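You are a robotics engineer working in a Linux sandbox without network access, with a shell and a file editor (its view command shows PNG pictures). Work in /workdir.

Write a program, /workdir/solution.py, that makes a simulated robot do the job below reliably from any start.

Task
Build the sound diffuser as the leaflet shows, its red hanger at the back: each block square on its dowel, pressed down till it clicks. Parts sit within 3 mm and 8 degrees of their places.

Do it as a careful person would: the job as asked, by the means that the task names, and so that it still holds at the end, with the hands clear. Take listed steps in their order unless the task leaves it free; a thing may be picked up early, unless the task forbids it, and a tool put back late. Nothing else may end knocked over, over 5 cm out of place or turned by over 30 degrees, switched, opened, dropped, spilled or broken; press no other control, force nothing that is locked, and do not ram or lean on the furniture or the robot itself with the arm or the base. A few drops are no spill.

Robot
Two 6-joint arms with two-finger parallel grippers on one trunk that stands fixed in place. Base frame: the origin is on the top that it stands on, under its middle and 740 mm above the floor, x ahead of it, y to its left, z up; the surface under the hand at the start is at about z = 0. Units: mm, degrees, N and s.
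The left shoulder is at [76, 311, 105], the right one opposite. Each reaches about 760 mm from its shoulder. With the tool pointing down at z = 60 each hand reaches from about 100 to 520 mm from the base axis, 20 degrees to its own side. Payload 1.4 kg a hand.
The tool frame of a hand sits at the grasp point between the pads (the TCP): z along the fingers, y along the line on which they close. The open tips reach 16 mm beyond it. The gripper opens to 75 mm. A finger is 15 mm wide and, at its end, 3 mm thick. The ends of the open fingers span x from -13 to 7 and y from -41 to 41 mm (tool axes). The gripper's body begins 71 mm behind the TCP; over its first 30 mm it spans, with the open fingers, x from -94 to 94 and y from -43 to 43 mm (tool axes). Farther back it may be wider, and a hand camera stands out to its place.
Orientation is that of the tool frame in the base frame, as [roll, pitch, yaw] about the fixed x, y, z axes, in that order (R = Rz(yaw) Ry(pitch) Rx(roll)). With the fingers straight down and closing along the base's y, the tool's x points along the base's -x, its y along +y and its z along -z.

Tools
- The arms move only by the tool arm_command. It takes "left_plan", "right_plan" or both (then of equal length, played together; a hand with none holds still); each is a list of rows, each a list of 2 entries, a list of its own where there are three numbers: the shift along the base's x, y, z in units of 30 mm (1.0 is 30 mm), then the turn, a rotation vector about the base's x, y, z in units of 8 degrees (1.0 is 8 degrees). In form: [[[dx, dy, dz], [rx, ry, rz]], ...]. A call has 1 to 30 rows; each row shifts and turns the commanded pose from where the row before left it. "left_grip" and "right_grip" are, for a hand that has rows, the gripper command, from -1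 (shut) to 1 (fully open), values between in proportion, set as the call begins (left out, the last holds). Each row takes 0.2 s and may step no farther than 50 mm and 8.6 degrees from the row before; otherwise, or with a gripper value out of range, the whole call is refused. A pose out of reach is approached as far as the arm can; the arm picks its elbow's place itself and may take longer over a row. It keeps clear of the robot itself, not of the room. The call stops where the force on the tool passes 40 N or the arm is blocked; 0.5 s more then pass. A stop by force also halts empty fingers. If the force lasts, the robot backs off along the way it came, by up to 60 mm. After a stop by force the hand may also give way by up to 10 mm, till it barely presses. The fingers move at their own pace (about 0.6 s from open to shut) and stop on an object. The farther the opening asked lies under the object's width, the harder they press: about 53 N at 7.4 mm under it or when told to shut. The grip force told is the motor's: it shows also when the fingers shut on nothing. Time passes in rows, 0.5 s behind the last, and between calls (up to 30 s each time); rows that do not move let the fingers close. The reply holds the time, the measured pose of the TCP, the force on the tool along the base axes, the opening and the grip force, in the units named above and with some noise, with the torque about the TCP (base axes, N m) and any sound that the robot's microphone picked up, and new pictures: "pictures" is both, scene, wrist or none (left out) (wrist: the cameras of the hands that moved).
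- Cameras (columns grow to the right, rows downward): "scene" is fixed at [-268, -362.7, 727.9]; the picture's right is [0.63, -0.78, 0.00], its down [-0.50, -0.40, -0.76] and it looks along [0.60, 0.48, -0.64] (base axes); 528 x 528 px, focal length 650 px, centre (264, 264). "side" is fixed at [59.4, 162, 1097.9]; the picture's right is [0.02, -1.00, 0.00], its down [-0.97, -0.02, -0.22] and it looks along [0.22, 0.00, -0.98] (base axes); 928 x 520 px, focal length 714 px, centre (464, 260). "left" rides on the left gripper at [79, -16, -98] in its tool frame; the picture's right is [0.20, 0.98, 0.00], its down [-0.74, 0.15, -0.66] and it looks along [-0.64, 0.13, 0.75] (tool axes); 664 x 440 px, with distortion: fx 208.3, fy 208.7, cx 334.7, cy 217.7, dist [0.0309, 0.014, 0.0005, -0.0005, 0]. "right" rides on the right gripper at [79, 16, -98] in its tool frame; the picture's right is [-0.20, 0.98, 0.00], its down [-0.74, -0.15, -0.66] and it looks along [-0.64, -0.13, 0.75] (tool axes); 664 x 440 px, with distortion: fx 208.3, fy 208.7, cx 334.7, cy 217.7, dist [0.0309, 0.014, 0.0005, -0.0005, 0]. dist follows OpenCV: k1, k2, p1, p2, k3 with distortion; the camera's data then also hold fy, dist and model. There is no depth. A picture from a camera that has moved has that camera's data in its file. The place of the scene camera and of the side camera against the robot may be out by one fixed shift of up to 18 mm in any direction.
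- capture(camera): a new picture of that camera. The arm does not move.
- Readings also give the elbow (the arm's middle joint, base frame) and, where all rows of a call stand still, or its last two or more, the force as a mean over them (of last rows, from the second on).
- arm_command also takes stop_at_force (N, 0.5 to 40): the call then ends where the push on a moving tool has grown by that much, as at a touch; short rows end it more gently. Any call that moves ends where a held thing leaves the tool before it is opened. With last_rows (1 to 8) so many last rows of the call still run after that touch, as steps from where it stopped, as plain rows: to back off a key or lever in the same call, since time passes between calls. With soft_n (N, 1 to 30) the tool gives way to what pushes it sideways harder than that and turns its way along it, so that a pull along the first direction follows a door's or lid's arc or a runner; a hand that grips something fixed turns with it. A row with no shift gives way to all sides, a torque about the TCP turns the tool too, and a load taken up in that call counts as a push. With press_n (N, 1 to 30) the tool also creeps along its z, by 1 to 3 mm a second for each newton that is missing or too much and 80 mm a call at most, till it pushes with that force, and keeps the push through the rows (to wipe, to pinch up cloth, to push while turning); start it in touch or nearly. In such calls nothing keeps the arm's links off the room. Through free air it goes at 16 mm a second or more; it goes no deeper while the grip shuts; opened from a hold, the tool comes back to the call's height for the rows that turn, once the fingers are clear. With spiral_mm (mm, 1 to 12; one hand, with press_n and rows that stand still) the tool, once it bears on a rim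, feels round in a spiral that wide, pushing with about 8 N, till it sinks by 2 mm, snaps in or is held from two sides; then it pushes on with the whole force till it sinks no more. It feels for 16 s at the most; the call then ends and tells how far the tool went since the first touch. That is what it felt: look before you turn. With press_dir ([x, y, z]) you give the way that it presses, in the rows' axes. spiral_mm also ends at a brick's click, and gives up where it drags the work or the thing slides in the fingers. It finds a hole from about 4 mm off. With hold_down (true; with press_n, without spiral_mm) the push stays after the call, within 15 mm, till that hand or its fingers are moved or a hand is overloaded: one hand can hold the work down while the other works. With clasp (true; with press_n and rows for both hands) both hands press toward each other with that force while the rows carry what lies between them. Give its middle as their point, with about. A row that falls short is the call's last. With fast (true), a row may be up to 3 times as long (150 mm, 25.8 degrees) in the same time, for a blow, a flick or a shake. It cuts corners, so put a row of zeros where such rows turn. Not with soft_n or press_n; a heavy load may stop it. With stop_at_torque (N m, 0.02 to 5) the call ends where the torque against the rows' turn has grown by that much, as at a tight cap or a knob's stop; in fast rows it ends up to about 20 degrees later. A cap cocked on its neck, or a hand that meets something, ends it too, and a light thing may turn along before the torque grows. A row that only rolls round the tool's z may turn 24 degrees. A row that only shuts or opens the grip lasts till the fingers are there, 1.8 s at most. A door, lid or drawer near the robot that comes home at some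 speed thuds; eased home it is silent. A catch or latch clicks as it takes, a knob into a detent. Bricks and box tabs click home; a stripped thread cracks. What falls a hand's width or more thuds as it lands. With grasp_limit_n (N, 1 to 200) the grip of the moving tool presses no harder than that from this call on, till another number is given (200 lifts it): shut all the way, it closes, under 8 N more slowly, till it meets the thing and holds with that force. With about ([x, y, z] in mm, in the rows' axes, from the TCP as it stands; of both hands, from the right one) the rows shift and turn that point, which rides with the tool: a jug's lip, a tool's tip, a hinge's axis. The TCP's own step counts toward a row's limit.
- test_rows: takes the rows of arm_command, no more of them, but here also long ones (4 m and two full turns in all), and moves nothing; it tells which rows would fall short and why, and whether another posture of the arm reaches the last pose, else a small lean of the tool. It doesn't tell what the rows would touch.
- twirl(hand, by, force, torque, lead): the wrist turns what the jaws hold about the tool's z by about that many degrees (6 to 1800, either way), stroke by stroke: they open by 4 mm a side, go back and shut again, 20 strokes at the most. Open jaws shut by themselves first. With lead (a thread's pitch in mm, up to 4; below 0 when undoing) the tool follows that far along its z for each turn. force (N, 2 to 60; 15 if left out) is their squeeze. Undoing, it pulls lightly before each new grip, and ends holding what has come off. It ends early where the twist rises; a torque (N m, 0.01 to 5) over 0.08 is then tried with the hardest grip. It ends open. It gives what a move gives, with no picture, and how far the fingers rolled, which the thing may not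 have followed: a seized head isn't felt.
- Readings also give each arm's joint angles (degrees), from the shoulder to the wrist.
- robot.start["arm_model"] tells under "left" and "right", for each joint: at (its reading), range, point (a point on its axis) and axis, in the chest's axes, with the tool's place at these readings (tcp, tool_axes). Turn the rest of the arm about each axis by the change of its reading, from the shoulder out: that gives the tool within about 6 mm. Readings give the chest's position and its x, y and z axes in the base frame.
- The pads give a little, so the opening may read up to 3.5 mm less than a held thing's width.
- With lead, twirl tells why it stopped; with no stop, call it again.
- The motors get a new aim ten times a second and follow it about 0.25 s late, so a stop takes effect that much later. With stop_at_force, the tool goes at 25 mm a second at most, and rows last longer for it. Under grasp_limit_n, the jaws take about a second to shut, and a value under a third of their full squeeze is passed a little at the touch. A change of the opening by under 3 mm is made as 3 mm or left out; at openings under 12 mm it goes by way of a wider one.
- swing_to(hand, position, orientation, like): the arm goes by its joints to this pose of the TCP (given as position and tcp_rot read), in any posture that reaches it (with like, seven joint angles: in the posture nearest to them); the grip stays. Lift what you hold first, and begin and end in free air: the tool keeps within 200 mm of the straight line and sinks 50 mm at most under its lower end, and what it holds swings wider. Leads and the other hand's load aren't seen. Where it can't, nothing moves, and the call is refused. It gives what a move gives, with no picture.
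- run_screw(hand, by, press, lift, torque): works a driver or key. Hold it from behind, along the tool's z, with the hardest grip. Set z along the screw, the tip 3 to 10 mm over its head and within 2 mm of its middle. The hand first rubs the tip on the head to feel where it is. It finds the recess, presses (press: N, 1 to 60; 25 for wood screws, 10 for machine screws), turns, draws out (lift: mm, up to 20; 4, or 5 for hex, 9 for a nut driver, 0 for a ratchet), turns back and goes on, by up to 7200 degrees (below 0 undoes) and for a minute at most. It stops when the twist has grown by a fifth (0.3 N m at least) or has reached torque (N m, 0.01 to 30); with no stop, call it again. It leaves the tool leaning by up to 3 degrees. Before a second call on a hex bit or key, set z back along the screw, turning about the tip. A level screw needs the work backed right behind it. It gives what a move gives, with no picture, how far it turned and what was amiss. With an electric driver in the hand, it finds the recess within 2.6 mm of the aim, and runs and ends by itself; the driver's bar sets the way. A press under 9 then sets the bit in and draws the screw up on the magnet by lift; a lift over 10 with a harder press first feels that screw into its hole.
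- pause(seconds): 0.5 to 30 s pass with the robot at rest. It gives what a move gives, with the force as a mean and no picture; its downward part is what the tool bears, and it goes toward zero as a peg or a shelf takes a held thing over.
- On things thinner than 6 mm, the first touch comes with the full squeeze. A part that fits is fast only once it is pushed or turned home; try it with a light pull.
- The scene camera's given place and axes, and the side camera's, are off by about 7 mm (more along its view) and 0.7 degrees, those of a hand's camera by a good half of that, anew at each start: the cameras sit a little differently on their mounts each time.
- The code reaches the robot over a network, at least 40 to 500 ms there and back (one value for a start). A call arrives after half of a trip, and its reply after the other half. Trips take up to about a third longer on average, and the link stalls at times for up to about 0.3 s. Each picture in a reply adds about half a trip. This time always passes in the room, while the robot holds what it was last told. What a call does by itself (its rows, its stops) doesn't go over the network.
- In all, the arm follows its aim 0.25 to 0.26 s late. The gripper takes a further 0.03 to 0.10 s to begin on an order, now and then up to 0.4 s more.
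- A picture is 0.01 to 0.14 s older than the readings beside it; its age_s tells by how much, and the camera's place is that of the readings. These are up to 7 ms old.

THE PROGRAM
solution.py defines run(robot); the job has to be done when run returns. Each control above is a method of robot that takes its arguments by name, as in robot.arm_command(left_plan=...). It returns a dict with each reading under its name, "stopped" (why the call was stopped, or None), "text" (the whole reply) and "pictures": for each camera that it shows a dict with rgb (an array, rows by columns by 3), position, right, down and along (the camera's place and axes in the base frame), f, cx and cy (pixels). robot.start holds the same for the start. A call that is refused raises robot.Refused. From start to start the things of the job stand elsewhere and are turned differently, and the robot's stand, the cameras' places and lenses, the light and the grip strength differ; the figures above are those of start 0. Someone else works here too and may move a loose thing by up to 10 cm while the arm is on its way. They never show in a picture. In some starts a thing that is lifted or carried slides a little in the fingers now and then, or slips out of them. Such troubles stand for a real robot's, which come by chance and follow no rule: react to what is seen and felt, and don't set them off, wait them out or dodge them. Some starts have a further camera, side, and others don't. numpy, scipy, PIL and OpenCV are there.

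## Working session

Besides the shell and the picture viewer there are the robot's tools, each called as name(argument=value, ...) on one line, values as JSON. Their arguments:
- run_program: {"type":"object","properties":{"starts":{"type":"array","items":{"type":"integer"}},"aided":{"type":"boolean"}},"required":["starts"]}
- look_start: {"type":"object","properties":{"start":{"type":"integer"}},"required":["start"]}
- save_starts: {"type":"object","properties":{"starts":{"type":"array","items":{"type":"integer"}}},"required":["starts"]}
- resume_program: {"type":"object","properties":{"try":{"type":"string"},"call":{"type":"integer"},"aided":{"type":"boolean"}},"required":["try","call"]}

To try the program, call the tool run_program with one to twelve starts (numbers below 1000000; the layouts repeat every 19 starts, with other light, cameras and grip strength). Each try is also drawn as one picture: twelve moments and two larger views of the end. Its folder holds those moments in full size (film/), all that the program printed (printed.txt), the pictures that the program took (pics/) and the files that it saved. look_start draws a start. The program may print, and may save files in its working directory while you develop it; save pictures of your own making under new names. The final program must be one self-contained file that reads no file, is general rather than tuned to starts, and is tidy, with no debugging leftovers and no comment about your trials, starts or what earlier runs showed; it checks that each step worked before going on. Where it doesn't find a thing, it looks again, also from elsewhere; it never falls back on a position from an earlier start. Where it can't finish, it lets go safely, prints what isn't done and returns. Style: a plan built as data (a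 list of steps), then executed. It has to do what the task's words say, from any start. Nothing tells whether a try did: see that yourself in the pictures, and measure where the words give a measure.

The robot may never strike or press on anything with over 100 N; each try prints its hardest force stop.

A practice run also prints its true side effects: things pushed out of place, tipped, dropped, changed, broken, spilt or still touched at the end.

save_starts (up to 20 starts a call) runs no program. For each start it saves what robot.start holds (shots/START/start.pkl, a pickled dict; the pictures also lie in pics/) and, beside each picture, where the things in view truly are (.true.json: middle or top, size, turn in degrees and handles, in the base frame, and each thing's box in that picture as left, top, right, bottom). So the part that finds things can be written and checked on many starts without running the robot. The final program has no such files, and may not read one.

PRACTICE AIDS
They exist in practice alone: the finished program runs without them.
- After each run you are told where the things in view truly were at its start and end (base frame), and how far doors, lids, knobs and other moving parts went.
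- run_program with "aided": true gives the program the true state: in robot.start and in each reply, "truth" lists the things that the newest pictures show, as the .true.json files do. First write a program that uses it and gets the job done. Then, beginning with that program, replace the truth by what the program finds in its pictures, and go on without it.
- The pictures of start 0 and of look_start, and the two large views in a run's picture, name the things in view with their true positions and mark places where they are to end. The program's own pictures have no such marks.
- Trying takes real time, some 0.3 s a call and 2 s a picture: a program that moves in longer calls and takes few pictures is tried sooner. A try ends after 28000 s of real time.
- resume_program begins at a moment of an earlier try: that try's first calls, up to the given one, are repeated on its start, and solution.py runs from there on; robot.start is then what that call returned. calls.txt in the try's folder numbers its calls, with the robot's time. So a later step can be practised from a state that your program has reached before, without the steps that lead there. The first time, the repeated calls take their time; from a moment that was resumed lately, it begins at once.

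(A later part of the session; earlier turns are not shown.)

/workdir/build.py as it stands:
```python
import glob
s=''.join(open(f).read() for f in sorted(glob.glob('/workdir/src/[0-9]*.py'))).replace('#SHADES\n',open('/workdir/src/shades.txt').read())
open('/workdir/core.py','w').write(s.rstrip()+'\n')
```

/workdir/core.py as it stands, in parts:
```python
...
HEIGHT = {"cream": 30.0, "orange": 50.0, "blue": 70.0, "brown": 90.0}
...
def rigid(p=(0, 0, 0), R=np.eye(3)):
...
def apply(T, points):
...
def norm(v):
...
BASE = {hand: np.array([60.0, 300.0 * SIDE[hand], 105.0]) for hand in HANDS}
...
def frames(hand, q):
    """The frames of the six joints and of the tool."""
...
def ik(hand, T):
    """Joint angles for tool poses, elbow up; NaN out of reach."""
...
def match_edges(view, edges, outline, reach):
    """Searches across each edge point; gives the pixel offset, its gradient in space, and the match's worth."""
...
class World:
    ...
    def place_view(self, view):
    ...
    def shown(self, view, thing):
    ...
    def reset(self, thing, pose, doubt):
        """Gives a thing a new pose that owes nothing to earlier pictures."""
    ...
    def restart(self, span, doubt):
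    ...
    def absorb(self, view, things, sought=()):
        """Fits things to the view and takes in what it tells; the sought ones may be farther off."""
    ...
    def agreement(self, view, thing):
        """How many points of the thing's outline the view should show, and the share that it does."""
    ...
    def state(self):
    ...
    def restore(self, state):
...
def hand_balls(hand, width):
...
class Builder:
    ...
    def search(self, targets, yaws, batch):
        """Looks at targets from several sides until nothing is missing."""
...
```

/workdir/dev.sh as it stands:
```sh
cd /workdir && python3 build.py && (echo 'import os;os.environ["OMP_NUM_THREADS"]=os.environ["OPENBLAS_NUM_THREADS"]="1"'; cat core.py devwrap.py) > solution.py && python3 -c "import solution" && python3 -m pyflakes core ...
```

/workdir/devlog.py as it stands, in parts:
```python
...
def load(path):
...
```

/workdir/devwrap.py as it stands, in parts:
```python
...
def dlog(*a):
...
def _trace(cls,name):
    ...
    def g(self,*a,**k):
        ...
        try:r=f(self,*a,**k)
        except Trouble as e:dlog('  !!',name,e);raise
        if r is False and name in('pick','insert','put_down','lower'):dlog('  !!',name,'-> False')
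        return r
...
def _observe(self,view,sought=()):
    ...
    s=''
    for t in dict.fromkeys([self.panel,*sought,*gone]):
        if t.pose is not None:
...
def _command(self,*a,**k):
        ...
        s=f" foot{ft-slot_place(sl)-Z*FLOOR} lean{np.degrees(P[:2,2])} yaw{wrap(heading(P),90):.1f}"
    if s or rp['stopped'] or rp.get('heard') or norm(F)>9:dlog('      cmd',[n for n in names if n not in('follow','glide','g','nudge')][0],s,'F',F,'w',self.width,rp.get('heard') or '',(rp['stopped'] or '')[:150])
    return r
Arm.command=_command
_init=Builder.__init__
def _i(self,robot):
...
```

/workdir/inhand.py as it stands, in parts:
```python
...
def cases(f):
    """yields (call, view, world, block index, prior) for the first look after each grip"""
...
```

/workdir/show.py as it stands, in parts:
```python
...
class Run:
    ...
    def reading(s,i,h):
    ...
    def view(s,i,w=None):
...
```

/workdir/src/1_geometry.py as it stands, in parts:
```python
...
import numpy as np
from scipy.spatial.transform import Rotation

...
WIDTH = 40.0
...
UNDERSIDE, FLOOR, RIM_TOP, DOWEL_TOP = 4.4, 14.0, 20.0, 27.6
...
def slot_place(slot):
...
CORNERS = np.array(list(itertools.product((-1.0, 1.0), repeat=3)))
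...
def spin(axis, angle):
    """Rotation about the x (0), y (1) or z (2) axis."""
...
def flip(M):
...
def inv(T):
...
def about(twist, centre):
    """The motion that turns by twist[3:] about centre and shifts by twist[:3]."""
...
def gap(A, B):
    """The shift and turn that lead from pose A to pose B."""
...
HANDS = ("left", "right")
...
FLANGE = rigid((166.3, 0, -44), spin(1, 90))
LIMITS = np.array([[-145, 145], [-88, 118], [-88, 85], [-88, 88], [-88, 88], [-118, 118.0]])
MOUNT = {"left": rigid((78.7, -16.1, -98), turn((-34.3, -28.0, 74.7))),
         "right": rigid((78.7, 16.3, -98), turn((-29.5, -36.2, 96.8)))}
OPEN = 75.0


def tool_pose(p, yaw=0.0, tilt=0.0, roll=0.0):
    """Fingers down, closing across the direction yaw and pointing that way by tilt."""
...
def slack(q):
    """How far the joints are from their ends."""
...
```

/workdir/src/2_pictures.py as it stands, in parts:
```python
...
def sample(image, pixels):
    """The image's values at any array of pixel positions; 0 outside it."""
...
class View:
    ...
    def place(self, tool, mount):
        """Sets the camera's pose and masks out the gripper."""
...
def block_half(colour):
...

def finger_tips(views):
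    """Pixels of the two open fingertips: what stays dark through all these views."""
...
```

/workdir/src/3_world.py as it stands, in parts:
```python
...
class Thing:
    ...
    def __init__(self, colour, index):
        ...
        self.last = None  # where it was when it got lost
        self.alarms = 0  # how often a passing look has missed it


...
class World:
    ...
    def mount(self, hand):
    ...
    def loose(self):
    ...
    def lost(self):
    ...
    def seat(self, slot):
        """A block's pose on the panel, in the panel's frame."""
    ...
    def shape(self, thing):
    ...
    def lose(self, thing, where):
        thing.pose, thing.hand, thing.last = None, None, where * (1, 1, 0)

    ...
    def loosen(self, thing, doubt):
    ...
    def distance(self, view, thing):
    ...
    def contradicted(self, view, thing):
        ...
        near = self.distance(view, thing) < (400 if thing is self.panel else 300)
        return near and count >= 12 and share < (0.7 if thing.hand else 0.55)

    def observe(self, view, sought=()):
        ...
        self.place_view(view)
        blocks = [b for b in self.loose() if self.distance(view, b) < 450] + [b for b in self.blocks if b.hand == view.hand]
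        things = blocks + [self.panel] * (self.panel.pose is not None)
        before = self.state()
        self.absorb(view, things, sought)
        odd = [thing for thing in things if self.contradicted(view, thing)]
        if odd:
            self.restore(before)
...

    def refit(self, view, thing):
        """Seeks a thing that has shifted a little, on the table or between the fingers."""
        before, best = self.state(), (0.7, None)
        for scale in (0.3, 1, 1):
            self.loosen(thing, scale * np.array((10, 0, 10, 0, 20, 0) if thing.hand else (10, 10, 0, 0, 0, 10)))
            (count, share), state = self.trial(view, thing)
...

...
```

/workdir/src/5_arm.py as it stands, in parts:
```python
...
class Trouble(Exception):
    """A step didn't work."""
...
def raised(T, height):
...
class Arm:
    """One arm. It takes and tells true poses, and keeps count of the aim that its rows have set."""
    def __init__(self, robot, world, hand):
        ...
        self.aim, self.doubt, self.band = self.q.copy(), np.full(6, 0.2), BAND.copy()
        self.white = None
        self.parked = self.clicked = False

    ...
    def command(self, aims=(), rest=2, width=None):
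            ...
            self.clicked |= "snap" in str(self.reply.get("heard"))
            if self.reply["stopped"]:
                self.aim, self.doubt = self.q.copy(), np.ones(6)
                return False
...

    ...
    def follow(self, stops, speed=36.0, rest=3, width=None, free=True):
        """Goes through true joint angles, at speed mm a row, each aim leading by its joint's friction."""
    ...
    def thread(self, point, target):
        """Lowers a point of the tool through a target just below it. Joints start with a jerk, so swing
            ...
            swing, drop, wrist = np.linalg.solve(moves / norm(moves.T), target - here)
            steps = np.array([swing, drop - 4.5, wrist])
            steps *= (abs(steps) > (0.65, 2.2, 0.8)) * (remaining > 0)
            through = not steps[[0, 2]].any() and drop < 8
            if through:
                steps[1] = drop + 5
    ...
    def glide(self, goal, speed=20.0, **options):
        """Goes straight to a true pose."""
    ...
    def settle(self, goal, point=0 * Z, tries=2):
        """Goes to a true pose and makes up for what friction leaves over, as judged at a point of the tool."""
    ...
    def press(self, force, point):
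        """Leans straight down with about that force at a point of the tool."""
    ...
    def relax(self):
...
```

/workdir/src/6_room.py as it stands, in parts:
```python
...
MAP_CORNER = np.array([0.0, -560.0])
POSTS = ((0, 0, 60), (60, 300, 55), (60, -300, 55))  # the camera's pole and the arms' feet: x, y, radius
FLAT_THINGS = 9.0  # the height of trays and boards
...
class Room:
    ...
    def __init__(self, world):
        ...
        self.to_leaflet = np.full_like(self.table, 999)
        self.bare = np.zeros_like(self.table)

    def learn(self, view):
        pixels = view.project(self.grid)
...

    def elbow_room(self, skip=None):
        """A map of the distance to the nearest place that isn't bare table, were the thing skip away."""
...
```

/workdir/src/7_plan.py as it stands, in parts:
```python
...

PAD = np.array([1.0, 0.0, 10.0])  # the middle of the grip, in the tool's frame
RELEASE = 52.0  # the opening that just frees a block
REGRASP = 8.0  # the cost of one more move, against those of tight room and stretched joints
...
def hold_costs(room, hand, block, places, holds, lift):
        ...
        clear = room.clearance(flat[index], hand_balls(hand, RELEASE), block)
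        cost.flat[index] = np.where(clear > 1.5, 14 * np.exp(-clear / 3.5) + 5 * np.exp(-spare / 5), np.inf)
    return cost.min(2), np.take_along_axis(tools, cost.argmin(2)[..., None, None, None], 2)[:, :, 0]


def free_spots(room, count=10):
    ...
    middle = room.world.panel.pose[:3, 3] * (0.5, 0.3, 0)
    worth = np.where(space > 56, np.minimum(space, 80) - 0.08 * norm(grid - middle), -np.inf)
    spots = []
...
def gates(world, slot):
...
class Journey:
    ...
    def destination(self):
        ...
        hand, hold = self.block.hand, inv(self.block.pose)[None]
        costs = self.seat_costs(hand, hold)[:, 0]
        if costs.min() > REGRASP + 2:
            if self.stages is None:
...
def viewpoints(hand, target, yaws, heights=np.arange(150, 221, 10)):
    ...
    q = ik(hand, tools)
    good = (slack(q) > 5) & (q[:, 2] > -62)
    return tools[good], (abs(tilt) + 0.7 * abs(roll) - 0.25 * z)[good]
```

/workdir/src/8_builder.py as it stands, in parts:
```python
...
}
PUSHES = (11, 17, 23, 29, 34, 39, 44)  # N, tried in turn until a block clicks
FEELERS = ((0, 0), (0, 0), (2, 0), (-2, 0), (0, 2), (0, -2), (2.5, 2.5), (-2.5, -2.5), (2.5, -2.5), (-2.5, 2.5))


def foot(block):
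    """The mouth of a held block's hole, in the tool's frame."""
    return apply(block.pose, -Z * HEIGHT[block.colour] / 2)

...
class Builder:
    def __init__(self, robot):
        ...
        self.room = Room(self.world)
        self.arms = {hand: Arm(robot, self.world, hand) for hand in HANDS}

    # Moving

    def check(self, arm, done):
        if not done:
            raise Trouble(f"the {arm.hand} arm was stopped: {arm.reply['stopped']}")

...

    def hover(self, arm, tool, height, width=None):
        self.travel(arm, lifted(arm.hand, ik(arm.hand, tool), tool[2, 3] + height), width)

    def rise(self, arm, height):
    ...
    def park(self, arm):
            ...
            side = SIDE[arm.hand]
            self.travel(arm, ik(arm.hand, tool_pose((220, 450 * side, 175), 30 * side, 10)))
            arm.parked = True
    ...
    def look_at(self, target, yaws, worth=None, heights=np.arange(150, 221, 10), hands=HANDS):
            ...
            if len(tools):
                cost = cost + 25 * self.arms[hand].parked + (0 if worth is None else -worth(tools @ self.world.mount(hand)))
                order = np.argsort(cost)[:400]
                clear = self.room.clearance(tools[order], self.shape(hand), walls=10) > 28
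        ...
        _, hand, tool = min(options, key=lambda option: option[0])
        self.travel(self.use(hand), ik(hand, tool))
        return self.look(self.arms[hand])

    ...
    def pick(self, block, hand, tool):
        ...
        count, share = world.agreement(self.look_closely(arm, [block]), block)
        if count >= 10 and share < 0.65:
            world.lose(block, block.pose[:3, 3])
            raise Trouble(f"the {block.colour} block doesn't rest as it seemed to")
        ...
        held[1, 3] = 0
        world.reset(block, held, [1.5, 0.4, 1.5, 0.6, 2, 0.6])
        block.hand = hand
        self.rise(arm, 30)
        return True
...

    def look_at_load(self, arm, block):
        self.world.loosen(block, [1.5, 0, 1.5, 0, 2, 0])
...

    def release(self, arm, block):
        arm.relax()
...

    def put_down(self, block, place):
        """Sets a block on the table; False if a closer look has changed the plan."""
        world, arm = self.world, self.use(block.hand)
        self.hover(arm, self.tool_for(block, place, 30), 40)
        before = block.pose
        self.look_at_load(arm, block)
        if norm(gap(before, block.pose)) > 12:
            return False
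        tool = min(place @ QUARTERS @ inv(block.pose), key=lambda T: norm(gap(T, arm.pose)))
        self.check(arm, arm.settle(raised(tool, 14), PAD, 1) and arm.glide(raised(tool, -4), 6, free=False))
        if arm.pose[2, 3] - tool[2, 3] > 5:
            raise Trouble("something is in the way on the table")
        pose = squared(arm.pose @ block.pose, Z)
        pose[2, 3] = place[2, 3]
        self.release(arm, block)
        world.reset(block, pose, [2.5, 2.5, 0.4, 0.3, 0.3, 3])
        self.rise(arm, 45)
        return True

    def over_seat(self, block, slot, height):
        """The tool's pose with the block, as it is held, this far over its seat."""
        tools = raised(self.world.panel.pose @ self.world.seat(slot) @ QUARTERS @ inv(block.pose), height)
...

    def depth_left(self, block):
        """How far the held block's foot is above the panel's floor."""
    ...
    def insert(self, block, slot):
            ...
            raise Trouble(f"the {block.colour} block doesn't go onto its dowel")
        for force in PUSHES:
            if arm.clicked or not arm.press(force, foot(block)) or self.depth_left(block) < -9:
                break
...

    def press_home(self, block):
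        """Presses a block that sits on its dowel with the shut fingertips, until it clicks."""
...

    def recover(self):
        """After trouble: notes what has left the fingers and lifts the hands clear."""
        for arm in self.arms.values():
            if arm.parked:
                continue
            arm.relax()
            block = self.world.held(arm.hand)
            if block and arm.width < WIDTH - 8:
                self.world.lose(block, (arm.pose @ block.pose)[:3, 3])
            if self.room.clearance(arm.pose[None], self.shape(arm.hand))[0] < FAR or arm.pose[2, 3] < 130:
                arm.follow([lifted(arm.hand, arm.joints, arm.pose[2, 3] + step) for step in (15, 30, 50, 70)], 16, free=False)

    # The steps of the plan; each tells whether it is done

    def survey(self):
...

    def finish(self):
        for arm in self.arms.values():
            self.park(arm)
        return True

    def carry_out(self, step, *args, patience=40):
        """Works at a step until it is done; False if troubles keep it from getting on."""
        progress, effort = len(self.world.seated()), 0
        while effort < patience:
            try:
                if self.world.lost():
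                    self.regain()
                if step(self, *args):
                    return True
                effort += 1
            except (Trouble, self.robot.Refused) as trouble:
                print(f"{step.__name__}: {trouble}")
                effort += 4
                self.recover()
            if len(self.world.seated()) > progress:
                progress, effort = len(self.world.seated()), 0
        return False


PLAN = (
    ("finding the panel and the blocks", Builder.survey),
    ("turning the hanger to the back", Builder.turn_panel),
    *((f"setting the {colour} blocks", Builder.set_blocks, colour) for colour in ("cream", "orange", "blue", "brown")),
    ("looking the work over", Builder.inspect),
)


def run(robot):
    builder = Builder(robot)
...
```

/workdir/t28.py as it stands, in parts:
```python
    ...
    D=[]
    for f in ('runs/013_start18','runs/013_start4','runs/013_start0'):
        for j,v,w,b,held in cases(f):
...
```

```bash
cd /workdir && export OMP_NUM_THREADS=1 && cat > t33.py <<'E'
from show import *
import re
R=Run('runs/013_start4')
for i,(n,k,r) in enumerate(R.calls[1:],1):
    if 'out of reach' in r['text']:print(i,[l for l in r['text'].split('\n') if 'reach' in l],r['left_position'],r['right_position'],R.calls[i-1][2].get('left_position'),R.reading(i,'left')[0],R.reading(i,'right')[0])
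D=pickle.load(open('runs/014_start0/exp.pkl','rb'))
D.append((rigid((154.6,429.1,76.8),Rotation.from_euler('xyz',(178.6,-40.8,-18.9),degrees=True).as_matrix()),'meet short by 0.1'))
B=BASE['left'];rows=[]
def seg(P,a,b):
    t=np.clip((P-a)@(b-a)/((b-a)@(b-a)),0,1);return norm(P-a-t[:,None]*(b-a))
for T,t in D:
    q=ik('left',T);b=hand_balls('left',64);P=apply(T,b[:,:3]);F=frames('left',q)
    sh,el=F[1][:3,3],F[2][:3,3]
    rows.append([('meet' in t),(seg(P,sh,el)-b[:,3]).min(),(seg(P,B*(1,1,0),B)-b[:,3]).min(),(norm(P[:,:2])-b[:,3]).min(),norm((T[:3,3]-B)[:2]),*q,float((re.search(r'short by ([\d.]+)',t) or [0,0])[1])])
A=np.array(rows);bad=A[:,0]>0
np.set_printoptions(precision=0)
print(len(A),bad.sum())
for u in (40,50,60,70,80):
    for c in (50,60,70,80,90,100):
        ok=(A[:,1]>u)&(A[:,2]>c)&(A[:,3]>60);print(u,c,(ok&bad).sum(),(ok&~bad).sum(),end=' | ')
    print()
print(A[bad&(A[:,1]>55)&(A[:,2]>65)&(A[:,3]>60)][:,1:])
E
python3 t33.py
```

```text
465 ['left hand out of reach, approached as far as the arm can: row 8 (row 8: the arm would meet the other arm; short by 16.0 mm and 3.0 degrees)'] [229.1, -142.2, 207.0] [222.8, -449.5, 181.7] [393.5, 2.0, 198.6] [-86.   38.8 -41.4  79.9  39.4  72. ] [-42.5 -12.6  11.9  77.1   2.3  -9.1]
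421 104
40 50 21 260 | 40 60 17 255 | 40 70 12 238 | 40 80 7 224 | 40 90 4 199 | 40 100 2 183 | 
50 50 15 243 | 50 60 15 243 | 50 70 12 235 | 50 80 7 222 | 50 90 4 198 | 50 100 2 183 | 
60 50 8 222 | 60 60 8 222 | 60 70 8 220 | 60 80 7 216 | 60 90 4 194 | 60 100 2 180 | 
70 50 7 200 | 70 60 7 200 | 70 70 7 199 | 70 80 6 199 | 70 90 4 192 | 70 100 2 178 | 
80 50 5 181 | 80 60 5 181 | 80 70 5 181 | 80 80 4 181 | 80 90 3 179 | 80 100 2 175 | 
[[  70.   83.   92.  206.  -62.  -36.   61.   36.  -30.   42.  131.]
 [ 105.  121.   60.  183. -135.    8.   44.   63.   30.   47.  186.]
 [  56.   75.  369.  163.  124.  -20.   49.   80.  -39.  -60.  100.]
 [  57.   71.  362.  204.   42.  -47.   63.   37.  -39.   40.   27.]
 [  56.   75.  370.  138.   60.  -28.   57.   60.   11.  -87.    9.]
 [  56.   74.   75.  151.  -78.  -36.   56.   60.  -31.   70.   55.]
 [  73.   82.   98.  159. -125.  -10.   61.   54.   31.   63.  143.]
 [ 162.  359.   68.  488.  -90.   48.  -50.   75.   -1.    4.   35.]
 [  81.   73.  107.  170. -115.  -13.   67.   47.   37.   72.  120.]
 [  80.   99.   92.  163.  -58.  -17.   48.   65.  -14.  -67.   38.]
 [  93.   83.   84.  194. -123.  -15.   67.   41.   40.   85.  135.]
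 [  74.   91.  395.  160.  102.   -5.   49.   71.  -33.  -51.    0.]]
```

```bash
cd /workdir && export OMP_NUM_THREADS=1 && cat > t34.py <<'E'
from t28 import *
rng=np.random.default_rng(1)
R=[est(d,d['held']) for d in D];print('noslide',np.sort([r[2] for r in R])[-8:]);A=np.array([r[0] for r in R]);print(A.mean(0),A.std(0))
rows=[]
for rep in range(5):
  for d in D:
    s=rng.normal(size=3)*(4,4,9)*rng.choice([.3,.6,1]);p=slid(d['held'],s);r=est(d,p,pen=2.5);e,a=footerr(d,slid(p,r[0]));e0,a0=footerr(d,p)
    rows.append((norm(e0),abs(a0),r[2],norm(e),abs(a),r[1]))
o=np.array(rows)
for lo,hi in((0,1),(1,2),(2,3),(3,5),(5,8),(8,99)):
    m=(o[:,0]>=lo)&(o[:,0]<hi);print(lo,hi,m.sum(),'pitch0',np.median(o[m,1]).round(1),'det>2.5',(o[m,2]>2.5).mean().round(2),'det>4',(o[m,2]>4).mean().round(2),'foot after',np.percentile(o[m,3],[50,90]),'pitch after',np.percentile(o[m,4],[50,90]))
E
python3 t34.py
```

```text
noslide [1.4 1.4 1.5 1.5 1.5 1.5 1.5 2. ]
[-0.3 -0.1  0. ] [0.5 0.3 0.1]
0 1 59 pitch0 1.7 det>2.5 0.29 det>4 0.1 foot after [0.7 2.2] pitch after [0.9 4. ]
1 2 52 pitch0 2.1 det>2.5 0.33 det>4 0.25 foot after [1.4 2.4] pitch after [1.4 5.8]
2 3 46 pitch0 3.0 det>2.5 0.43 det>4 0.17 foot after [1.9 2.8] pitch after [2.2 7.2]
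3 5 53 pitch0 3.9 det>2.5 0.53 det>4 0.23 foot after [3. 4.] pitch after [1.8 7.2]
5 8 39 pitch0 5.0 det>2.5 0.59 det>4 0.36 foot after [3.5 8.3] pitch after [2.4 8.9]
8 99 36 pitch0 10.7 det>2.5 0.89 det>4 0.69 foot after [ 2.4 15.8] pitch after [ 1.3 18.4]
```

```bash
cd /workdir && export OMP_NUM_THREADS=1 && cat > t35.py <<'E'
from t28 import *
rng=np.random.default_rng(1);rows=[]
for f in ('runs/013_start18','runs/013_start4','runs/013_start0'):
  for j,v,w,b,held in cases(f):
    d=next(x for x in D if x['j']==j and x['f']==f)
    for rep in range(5):
        s=rng.normal(size=3)*(4,4,9)*rng.choice([.3,.6,1])*(rep>0);p=slid(held,s)
        w.cov=np.eye(len(w.cov))*1e-6;w.reset(b,p,[.8,.3,.8,.3,.5,.3]);w.restart(slice(w.arm[v.hand]+6,w.arm[v.hand]+12),[.3,.3,.3,.1,.1,.1])
        st=w.state();w.place_view(v);pre=w.agreement(v,b)
        w.absorb(v,[b]);c,sh=w.agreement(v,b)
        e,o=w.shown(v,b);off,g,worth=match_edges(v,e,o,2.0)
        rows.append((rep,list(HEIGHT).index(b.colour),norm(footerr(d,p)[0]),abs(footerr(d,p)[1]),pre[1],sh,c,norm(footerr(d,b.pose)[0]),abs(footerr(d,b.pose)[1]),est(d,p)[2]))
        w.restore(st)
    del v
o=np.array(rows);np.save('tmp/o35.npy',o)
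n=o[o[:,0]==0];np.set_printoptions(precision=2)
print('noslide pre',np.sort(n[:,4])[:12],'\npost',np.sort(n[:,5])[:12],'count',n[:,6].min(),'\nfoot',np.percentile(n[:,7],[50,90,100]),'pitch',np.percentile(n[:,8],[50,90,100]))
print(n[np.argsort(n[:,5])[:8],1])
s=o[o[:,0]>0]
for lo,hi in((0,1),(1,2),(2,3),(3,5),(5,8),(8,99)):
    m=(s[:,2]>=lo)&(s[:,2]<hi);x=s[m];det=(x[:,5]<.7)|(x[:,9]>3)
    print(lo,hi,m.sum(),'share',np.percentile(x[:,5],[10,50,90]),'det',det.mean().round(2),'undetected foot',np.sort(x[~det,7])[-4:],'pitch',np.sort(x[~det,8])[-3:])
E
python3 t35.py
```

```text
noslide pre [0.29 0.32 0.41 0.43 0.5  0.5  0.54 0.55 0.55 0.57 0.57 0.57] 
post [0.48 0.5  0.67 0.71 0.74 0.75 0.79 0.79 0.81 0.82 0.83 0.83] count 19.0 
foot [0.33 0.77 0.96] pitch [0.07 0.18 0.3 ]
[3. 1. 3. 0. 1. 0. 1. 2.]
0 1 51 share [0.5  0.77 1.  ] det 0.43 undetected foot [0.91 1.19 1.2  1.43] pitch [4.64 6.04 6.72]
1 2 34 share [0.34 0.81 1.  ] det 0.38 undetected foot [1.81 1.99 2.07 2.09] pitch [4.5  6.01 9.81]
2 3 33 share [0.37 0.71 0.92] det 0.52 undetected foot [2.27 2.29 2.39 2.85] pitch [4.49 4.59 5.39]
3 5 46 share [0.38 0.65 0.96] det 0.63 undetected foot [3.93 3.98 4.07 4.77] pitch [ 6.55  8.14 10.94]
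5 8 32 share [0.21 0.44 0.67] det 0.94 undetected foot [4.6  7.74] pitch [3.85 5.74]
8 99 32 share [0.19 0.42 0.61] det 1.0 undetected foot [] pitch []
```

```bash
cd /workdir && export OMP_NUM_THREADS=1 && cp -r src tmp/src_run013 && python3 - <<'E'
import re
def sub(f,a,b,n=1):
    s=open(f).read();assert s.count(a)>=1,(f,a);assert n!=1 or s.count(a)==1,(f,a,s.count(a));open(f,'w').write(s.replace(a,b))
g,p,w,a,r,pl,b=('src/1_geometry.py','src/2_pictures.py','src/3_world.py','src/5_arm.py','src/6_room.py','src/7_plan.py','src/8_builder.py')
sub(g,"[-88, 118], [-88, 85]","[-88, 118], [-68, 85]")
sub(g,"from scipy.spatial","from scipy.ndimage import gaussian_filter1d, maximum_filter1d\nfrom scipy.spatial")
sub(g,"OPEN = 75.0\n","OPEN = 75.0\nPAD = np.array([1.0, 0.0, 10.0])  # the middle of the grip, in the tool's frame\n")
sub(pl,"PAD = np.array([1.0, 0.0, 10.0])  # the middle of the grip, in the tool's frame\n","")
sub(p,"def finger_tips(views):",'''def slide_seen(view, mount, pose, colour):
    """Checks a held block's corners along a line between the fingers; gives its new pose if it has slid."""
    eye, angles = mount[:3, 3], np.arange(-70, -2, 0.2)
    rays = (eye + 130 * spin(1, angles)[:, :, 2])[:, None] + np.outer(np.linspace(-9, 9, 19) - 0.75 * eye[1], Y)
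    pixels = view.pixels(apply(inv(mount), rays))
    tone = np.log(sample(view.image, pixels).mean(1) + 8)
    step = norm(gaussian_filter1d(tone, 1.5, 0, 1) - gaussian_filter1d(tone, 6, 0, 1))
    inside = 0.16 * np.cumsum(sample(view.shows[colour], pixels).mean(1) - 0.45)
    corners = apply(pose, CORNERS * block_half(colour))
    corners = corners[corners[:, 1].argsort()[4:]] - PAD

    def best(centre, reach, count, blur, usual):
        slides = centre + np.stack(np.meshgrid(*[np.linspace(-1, 1, count)] * 3), -1).reshape(-1, 3) * reach
        points = corners @ flip(spin(1, slides[:, 2])) + PAD - eye
        x, z = points[..., 0] + slides[:, :1], points[..., 2] + slides[:, 1:2]
        order = np.arctan2(x, z).argsort(1)
        seen, far = (np.take_along_axis(v, order, 1).T for v in (np.degrees(np.arctan2(x, z)), np.hypot(x, z)))
        crease = np.where(far[1] < far[2], seen[1], seen[2])
        shown = (np.minimum(far[1], far[2]) < (far[0] + far[3]) / 2) & (crease > seen[0] + 1) & (crease < seen[3] - 1)
        sharp = np.minimum(np.log1p((maximum_filter1d(step, blur) / 0.012) ** 2), 4)
        score = (np.interp(seen[0], angles, sharp - inside) + np.interp(seen[3], angles, sharp + inside)
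                 + np.where(shown, np.minimum(np.interp(crease, angles, sharp), 2.5), 1) - 0.5 * norm(slides / usual) ** 2)
        return score.max(), slides[score.argmax()]

    steady, _ = best(0, (3, 3, 1.5), 21, 1, (1, 1, 0.5))
    slid, (x, z, angle) = best(best(0, (20, 20, 40), 41, 7, (8, 8, 16))[1], (3, 3, 4), 25, 1, (8, 8, 16))
    return about(np.array([x, 0, z, 0, angle, 0]), PAD) @ pose if slid > steady + 3 else None


def finger_tips(views):''')
sub(w,"        self.alarms = 0  # how often a passing look has missed it\n",
"""        self.alarms = 0  # how often a look has cast doubt on its place
        self.misses = 0  # how often it has failed to go onto a dowel
        self.askew = False  # its place between the fingers is known only roughly
""")
sub(w,"""        blocks = [b for b in self.loose() if self.distance(view, b) < 450] + [b for b in self.blocks if b.hand == view.hand]
        things = blocks + [self.panel] * (self.panel.pose is not None)
        before = self.state()
        self.absorb(view, things, sought)
        odd = [thing for thing in things if self.contradicted(view, thing)]
""","""        blocks, load = [b for b in self.loose() if self.distance(view, b) < 450], self.held(view.hand)
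        if load:
            slid = slide_seen(view, self.mount(view.hand), load.pose, load.colour)
            if slid is not None:
                load.pose, load.askew = slid, True
            self.loosen(load, [0.4, 0, 0.4, 0, 0.3, 0])
            blocks += [load] * (not load.askew)
        things = blocks + [self.panel] * (self.panel.pose is not None)
        before = self.state()
        self.absorb(view, things, sought)
        odd = [thing for thing in things if thing is not load and self.contradicted(view, thing)]
""")
sub(w,"share < (0.7 if thing.hand else 0.55)","share < 0.55")
sub(w,'"""Seeks a thing that has shifted a little, on the table or between the fingers."""','"""Seeks a thing that has shifted a little."""')
sub(w,"scale * np.array((10, 0, 10, 0, 20, 0) if thing.hand else (10, 10, 0, 0, 0, 10))","scale * np.array((10, 10, 0, 0, 0, 10))")
# arm
sub(a,"""            if self.reply["stopped"]:
                self.aim""","""            self.stop = self.reply["stopped"] or ("out of reach" if "out of reach" in self.reply["text"] else None)
            if self.stop:
                self.aim""")
sub(a,"        self.white = None\n","        self.white = self.stop = None\n")
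sub(a,"""            steps = np.array([swing, drop - 4.5, wrist])
            steps *= (abs(steps) > (0.65, 2.2, 0.8)) * (remaining > 0)
            through = not steps[[0, 2]].any() and drop < 8
""","""            steps = np.array([swing, min(drop - 4.5, 0), wrist])
            if abs(steps).max() > 9:
                return True
            steps *= (abs(steps) > (0.65, 2.2, 0.8)) * (remaining > 0)
            through = not steps[[0, 2]].any()
""")
# room
sub(r,"POSTS = ((0, 0, 60), (60, 300, 55), (60, -300, 55))  # the camera's pole and the arms' feet: x, y, radius",
"POSTS = ((0, 0, 70), (60, 300, 95), (60, -300, 95))  # around the camera's pole and the arms' feet: x, y, radius")
sub(r,"        self.bare = np.zeros_like(self.table)\n","        self.bare = np.zeros_like(self.table)\n        self.failures = []  # hands and tool poses that have led to trouble\n")
sub(r,"    def elbow_room(",'''    def setbacks(self, hand, tools):
        """How often tool poses much like these have led to trouble."""
        return sum((norm(tools[:, :3, 3] - T[:3, 3]) < 35) & ((tools[:, :3, :3] * T[:3, :3]).sum((1, 2)) > 2.85)
                   for failed, T in self.failures if failed == hand)

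    def elbow_room(''')
sub(pl,"""        cost.flat[index] = np.where(clear > 1.5, 14 * np.exp(-clear / 3.5) + 5 * np.exp(-spare / 5), np.inf)
""","""        cost.flat[index] = np.where(clear > 1.5, 14 * np.exp(-clear / 3.5) + 5 * np.exp(-spare / 5), np.inf)
        cost.flat[index] += 3 * room.setbacks(hand, flat[index])
""")
sub(pl,"    worth = np.where(space > 56,","    roomy = (space > 56) & np.all([norm((grid - BASE[hand])[:, :2]) > 190 for hand in HANDS], 0)\n    worth = np.where(roomy,")
sub(pl,"""        costs = self.seat_costs(hand, hold)[:, 0]
        if costs.min() > REGRASP + 2:""","""        costs = self.seat_costs(hand, hold)[:, 0] + (np.inf if self.block.askew else 0)
        if costs.min() > REGRASP + 2:""")
sub(pl,"good = (slack(q) > 5) & (q[:, 2] > -62)","good = slack(q) > 5")
E
cat > tmp/edit_builder.py <<'E'
def sub(f,a,b,n=1):
    s=open(f).read();assert s.count(a)>=1,(f,a);assert n!=1 or s.count(a)==1,(f,a,s.count(a));open(f,'w').write(s.replace(a,b))
def between(f,a,z,new):
    s=open(f).read();i=s.index(a);j=s.index(z,i);open(f,'w').write(s[:i]+new+s[j:])
E
python3 - <<'E'
exec(open('/workdir/tmp/edit_builder.py').read())
b='/workdir/src/8_builder.py'
between(b,"PUSHES =","\n\ndef foot",'''PUSHES = (11, 17, 23, 29, 34, 39, 44)  # N, tried in turn until a block clicks
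FEELERS = ((0, 0), (0, 0), (2, 0), (0, 0), (-2, 0), (0, 2), (0, 0), (0, -2), (3, 0), (0, 0), (-3, 0))  # after each miss
''')
sub(b,"        self.arms = {hand: Arm(robot, self.world, hand) for hand in HANDS}\n","        self.arms = {hand: Arm(robot, self.world, hand) for hand in HANDS}\n        self.attempt = None  # the hand and the tool pose that the present move is for\n")
sub(b,"{arm.reply['stopped']}","{arm.stop}")
sub(b,"""    def hover(self, arm, tool, height, width=None):
""","""    def hover(self, arm, tool, height, width=None):
        self.attempt = arm.hand, tool
""")
sub(b,"tool_pose((220, 450 * side, 175), 30 * side, 10)","tool_pose((250, 475 * side, 175), 35 * side, 10)")
sub(b,"""                cost = cost + 25 * self.arms[hand].parked + (0 if worth is None else -worth(tools @ self.world.mount(hand)))
""","""                cost = cost + 25 * (self.arms[hand].parked + self.room.setbacks(hand, tools))
                cost -= worth(tools @ self.world.mount(hand)) if worth else 0
""")
sub(b,"""        self.travel(self.use(hand), ik(hand, tool))
""","""        self.hover(self.use(hand), tool, 0)
""")
sub(b,"""        if count >= 10 and share < 0.65:
""","""        if count >= 10 and share < (0.45 if block.colour == "cream" else 0.65) and block.alarms < 2:
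            block.alarms += 1
""")
sub(b,"""        world.reset(block, held, [1.5, 0.4, 1.5, 0.6, 2, 0.6])
        block.hand = hand
""","""        world.reset(block, held, [0.8, 0.3, 0.8, 0.3, 0.4, 0.3])
        block.hand, block.askew, block.alarms = hand, False, 0
""")
between(b,"    def look_at_load","    def release",'')
between(b,"    def put_down","    def over_seat",'''    def put_down(self, block, place):
        """Sets a block on the table; False if a closer look has changed the plan."""
        world, arm = self.world, self.use(block.hand)
        self.hover(arm, self.tool_for(block, place, 30), 40)
        before = block.pose
        self.look_closely(arm)
        if norm(gap(before, block.pose)) > 12:
            return False
        tool = min(place @ QUARTERS @ inv(block.pose), key=lambda T: norm(gap(T, arm.pose)))
        rough = 7 * block.askew
        self.check(arm, arm.settle(raised(tool, 14 + rough), PAD, 1) and arm.glide(raised(tool, -4 - rough), 6, free=False))
        if arm.pose[2, 3] - tool[2, 3] > 14:
            raise Trouble("something is in the way on the table")
        pose = squared(arm.pose @ block.pose, Z)
        pose[2, 3] = place[2, 3]
        self.release(arm, block)
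        world.reset(block, pose, [2.5 + rough, 2.5 + rough, 0.4, 0.3, 0.3, 3])
        self.rise(arm, 45)
        return True

''')
between(b,"    def depth_left","    def press_home",'''    def off_seat(self, block, slot):
        """Where the held block's foot is from its seat, in the panel's axes."""
        pose = inv(self.world.panel.pose) @ self.arms[block.hand].pose
        return apply(pose, foot(block)) - slot_place(slot) - Z * FLOOR

    def still_fits(self, block, slot, entry):
        """Whether the block can go to its seat from here."""
        arm, tools = self.arms[block.hand], np.array([self.over_seat(block, slot, h) for h in (0, entry + 12)])
        return (not block.askew and norm(gap(tools[1], arm.pose)) < 40 and leeway(self.world, arm.hand, tools).min() > 1
                and self.room.clearance(tools[:1], hand_balls(arm.hand, RELEASE))[0] > 0)

    def insert(self, block, slot):
        """Sets a block on its dowel and pushes it home; False if that has to be tried anew."""
        world, arm = self.world, self.use(block.hand)
        entry = entry_height(world, slot)
        self.hover(arm, self.tool_for(block, world.panel.pose @ world.seat(slot), entry + 20), entry + 28)
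        self.look_closely(arm)
        while self.still_fits(block, slot, entry):
            self.check(arm, arm.settle(self.over_seat(block, slot, entry + 10), foot(block), 1))
            self.look_closely(arm)
            if not self.still_fits(block, slot, entry):
                break
            if self.lower(arm, block, slot):
                self.push(arm, foot(block), PUSHES[:5])
                if not arm.clicked and arm.width < WIDTH - 5:
                    raise Trouble("the block has left the fingers")
                self.release(arm, block)
                block.slot, block.pose, block.home = slot, None, arm.clicked
                world.loosen(world.panel, [1, 1, 0, 0, 0, 0.4])
                self.rise(arm, 45)
                return True
            block.misses += 1
            block.askew = block.misses % 3 == 0
            arm.relax()
            self.rise(arm, max(entry + 12 - self.off_seat(block, slot)[2], 5))
        self.rise(arm, 20)
        return False

    def lower(self, arm, block, slot):
        """Lowers the block past its neighbours onto the dowel; False if it comes to rest on an edge."""
        def sink(place):
            self.check(arm, arm.glide(rigid(panel[:3, :3] @ place) @ self.over_seat(block, slot, 0), 7, free=False))
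            off = self.off_seat(block, slot) - place
            return arm.clicked or (norm(off[:2]) < 6 and off[2] < 6)

        panel, arm.clicked = self.world.panel.pose, False
        hand_axes = squared(inv(panel) @ arm.pose, Z)[:3, :2]
        aside = hand_axes @ FEELERS[block.misses % len(FEELERS)] * (1, 1, 0)
        for gate in gates(self.world, slot) + aside:
            if not sink(gate + 4.5 * Z):
                return False
            if self.off_seat(block, slot)[2] > gate[2] - 3:
                self.check(arm, arm.thread(foot(block), apply(panel, slot_place(slot) + Z * FLOOR + gate)))
            if self.off_seat(block, slot)[2] > gate[2] - 3 and not sink(gate - 9 * Z):
                return False
        return sink(-2 * Z)

    def push(self, arm, point, forces):
        """Pushes down ever harder, until there is a click or nothing bears against the push."""
        level = apply(arm.pose, point)[2]
        for force in forces:
            if arm.clicked or not arm.press(force, point) or apply(arm.pose, point)[2] < level - 12:
                break

''')
between(b,"        for force in PUSHES:\n            if arm.clicked or not arm.press(force, tip)","    def recover",'''        seated = abs(arm.pose[2, 3] - tool[2, 3]) < 7
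        if seated:
            self.push(arm, tip, PUSHES)
            seated = arm.clicked or arm.pose[2, 3] > tool[2, 3] - 9
        arm.relax()
        block.home = seated
        if not seated:
            world.lose(block, tool[:3, 3])
            raise Trouble(f"the {block.colour} block isn't on its dowel")
        if not arm.clicked:
            print(f"The {block.colour} block at {block.slot} took the full push without a click.")
        self.rise(arm, 40)

''')
between(b,"    def recover","    # The steps",'''    def recover(self):
        """After trouble: notes what has left the fingers and lifts the hands clear."""
        self.room.failures += filter(None, [self.attempt])
        self.attempt = None
        for arm in self.arms.values():
            if not arm.parked:
                arm.relax()
                block = self.world.held(arm.hand)
                if block and arm.width < WIDTH - 8:
                    self.world.lose(block, (arm.pose @ block.pose)[:3, 3])
                if self.room.clearance(arm.pose[None], self.shape(arm.hand), walls=FAR)[0] < 25:
                    arm.follow([lifted(arm.hand, arm.joints, arm.pose[2, 3] + step) for step in (15, 30, 50, 70)], 16, free=False)

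''')
between(b,"    def finish","PLAN = (",'''    def finish(self):
        """Sets down what the hands still hold and takes them clear."""
        for arm in self.arms.values():
            block = self.world.held(arm.hand)
            if block:
                block.askew = True
                self.bring(Journey(self.room, block))
                return False
            self.park(arm)
        return True

    def carry_out(self, step, *args, patience=48):
        """Works at a step until it is done; False if troubles keep it from getting on."""
        progress, effort, troubled = len(self.world.seated()), 0, False
        while effort < patience:
            try:
                if troubled:
                    troubled = False
                    self.recover()
                if self.world.lost() and step is not Builder.finish:
                    self.regain()
                if step(self, *args):
                    return True
                effort += 1
            except (Trouble, self.robot.Refused, ValueError, TypeError, np.linalg.LinAlgError) as trouble:
                print(f"{step.__name__}: {trouble}")
                effort, troubled = effort + 4, True
            if len(self.world.seated()) > progress:
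                progress, effort = len(self.world.seated()), 0
        return False


''')
w='/workdir/src/3_world.py'
sub(w,"thing.pose, thing.hand, thing.last = None, None, where * (1, 1, 0)","thing.pose = thing.hand = thing.slot = None\n        thing.last = where * (1, 1, 0)")
E
cd /workdir; grep -n "look_at_load\|depth_left" src/*.py devwrap.py; bash dev.sh
```

```text
(no output)
```

```bash
cd /workdir && export OMP_NUM_THREADS=1 && python3 - <<'E'
exec(open('/workdir/tmp/edit_builder.py').read())
d='/workdir/devwrap.py'
sub(d,"_init=Builder.__init__",'''_print=print
def print(*a,**k):
    _print(*a,**k)
    if 'file' not in k and _f:
        dlog('  SAY',*a);e=sys.exc_info()[1]
        if e is not None and not isinstance(e,Trouble):
            import traceback;dlog(traceback.format_exc())
_slide=slide_seen
def slide_seen(view,mount,pose,colour):
    r=_slide(view,mount,pose,colour)
    if r is not None:dlog('  SLID',gap(pose,r))
    return r
_init=Builder.__init__''')
sub(d,"        except Trouble as e:dlog('  !!',name,e);raise\n","        except Trouble as e:raise\n")
sub(d,"[self.panel,*sought,*gone]","[self.panel,*sought,*gone,*filter(None,[self.held(view.hand)])]")
sub(d,"(rp['stopped'] or '')[:150]","(self.stop or '')[:150]")
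sub(d,"if s or rp['stopped']","if s or self.stop")
E
cat > brief.sh <<'E'
#!/bin/bash
# short trace: actions and troubles only
grep -v -E "^\[[0-9]+\]       cmd|\] lower|     look " $1/trace.txt | sed -E 's/ +/ /g; s/T\[/[/; s/\[ /[/g' | cut -c1-${2:-150}
E
cat > odd.sh <<'E'
#!/bin/bash
# only what went amiss, for each run dir given
for d in "$@"; do echo "== $d $(grep -h '^calls' $d/printed.txt) picks $(grep -c '\] pick' $d/trace.txt) puts $(grep -c '\] put_down' $d/trace.txt)"; grep -E '!!|SAY|SLID|Error|regain|press_home|search' $d/trace.txt | grep -v "SAY calls" | sed -E 's/ +/ /g; s/T\[/[/; s/\[ /[/g' | cut -c1-130 | head -${N:-25}; done
E
chmod +x odd.sh; bash dev.sh
```

```text
(no output)
```

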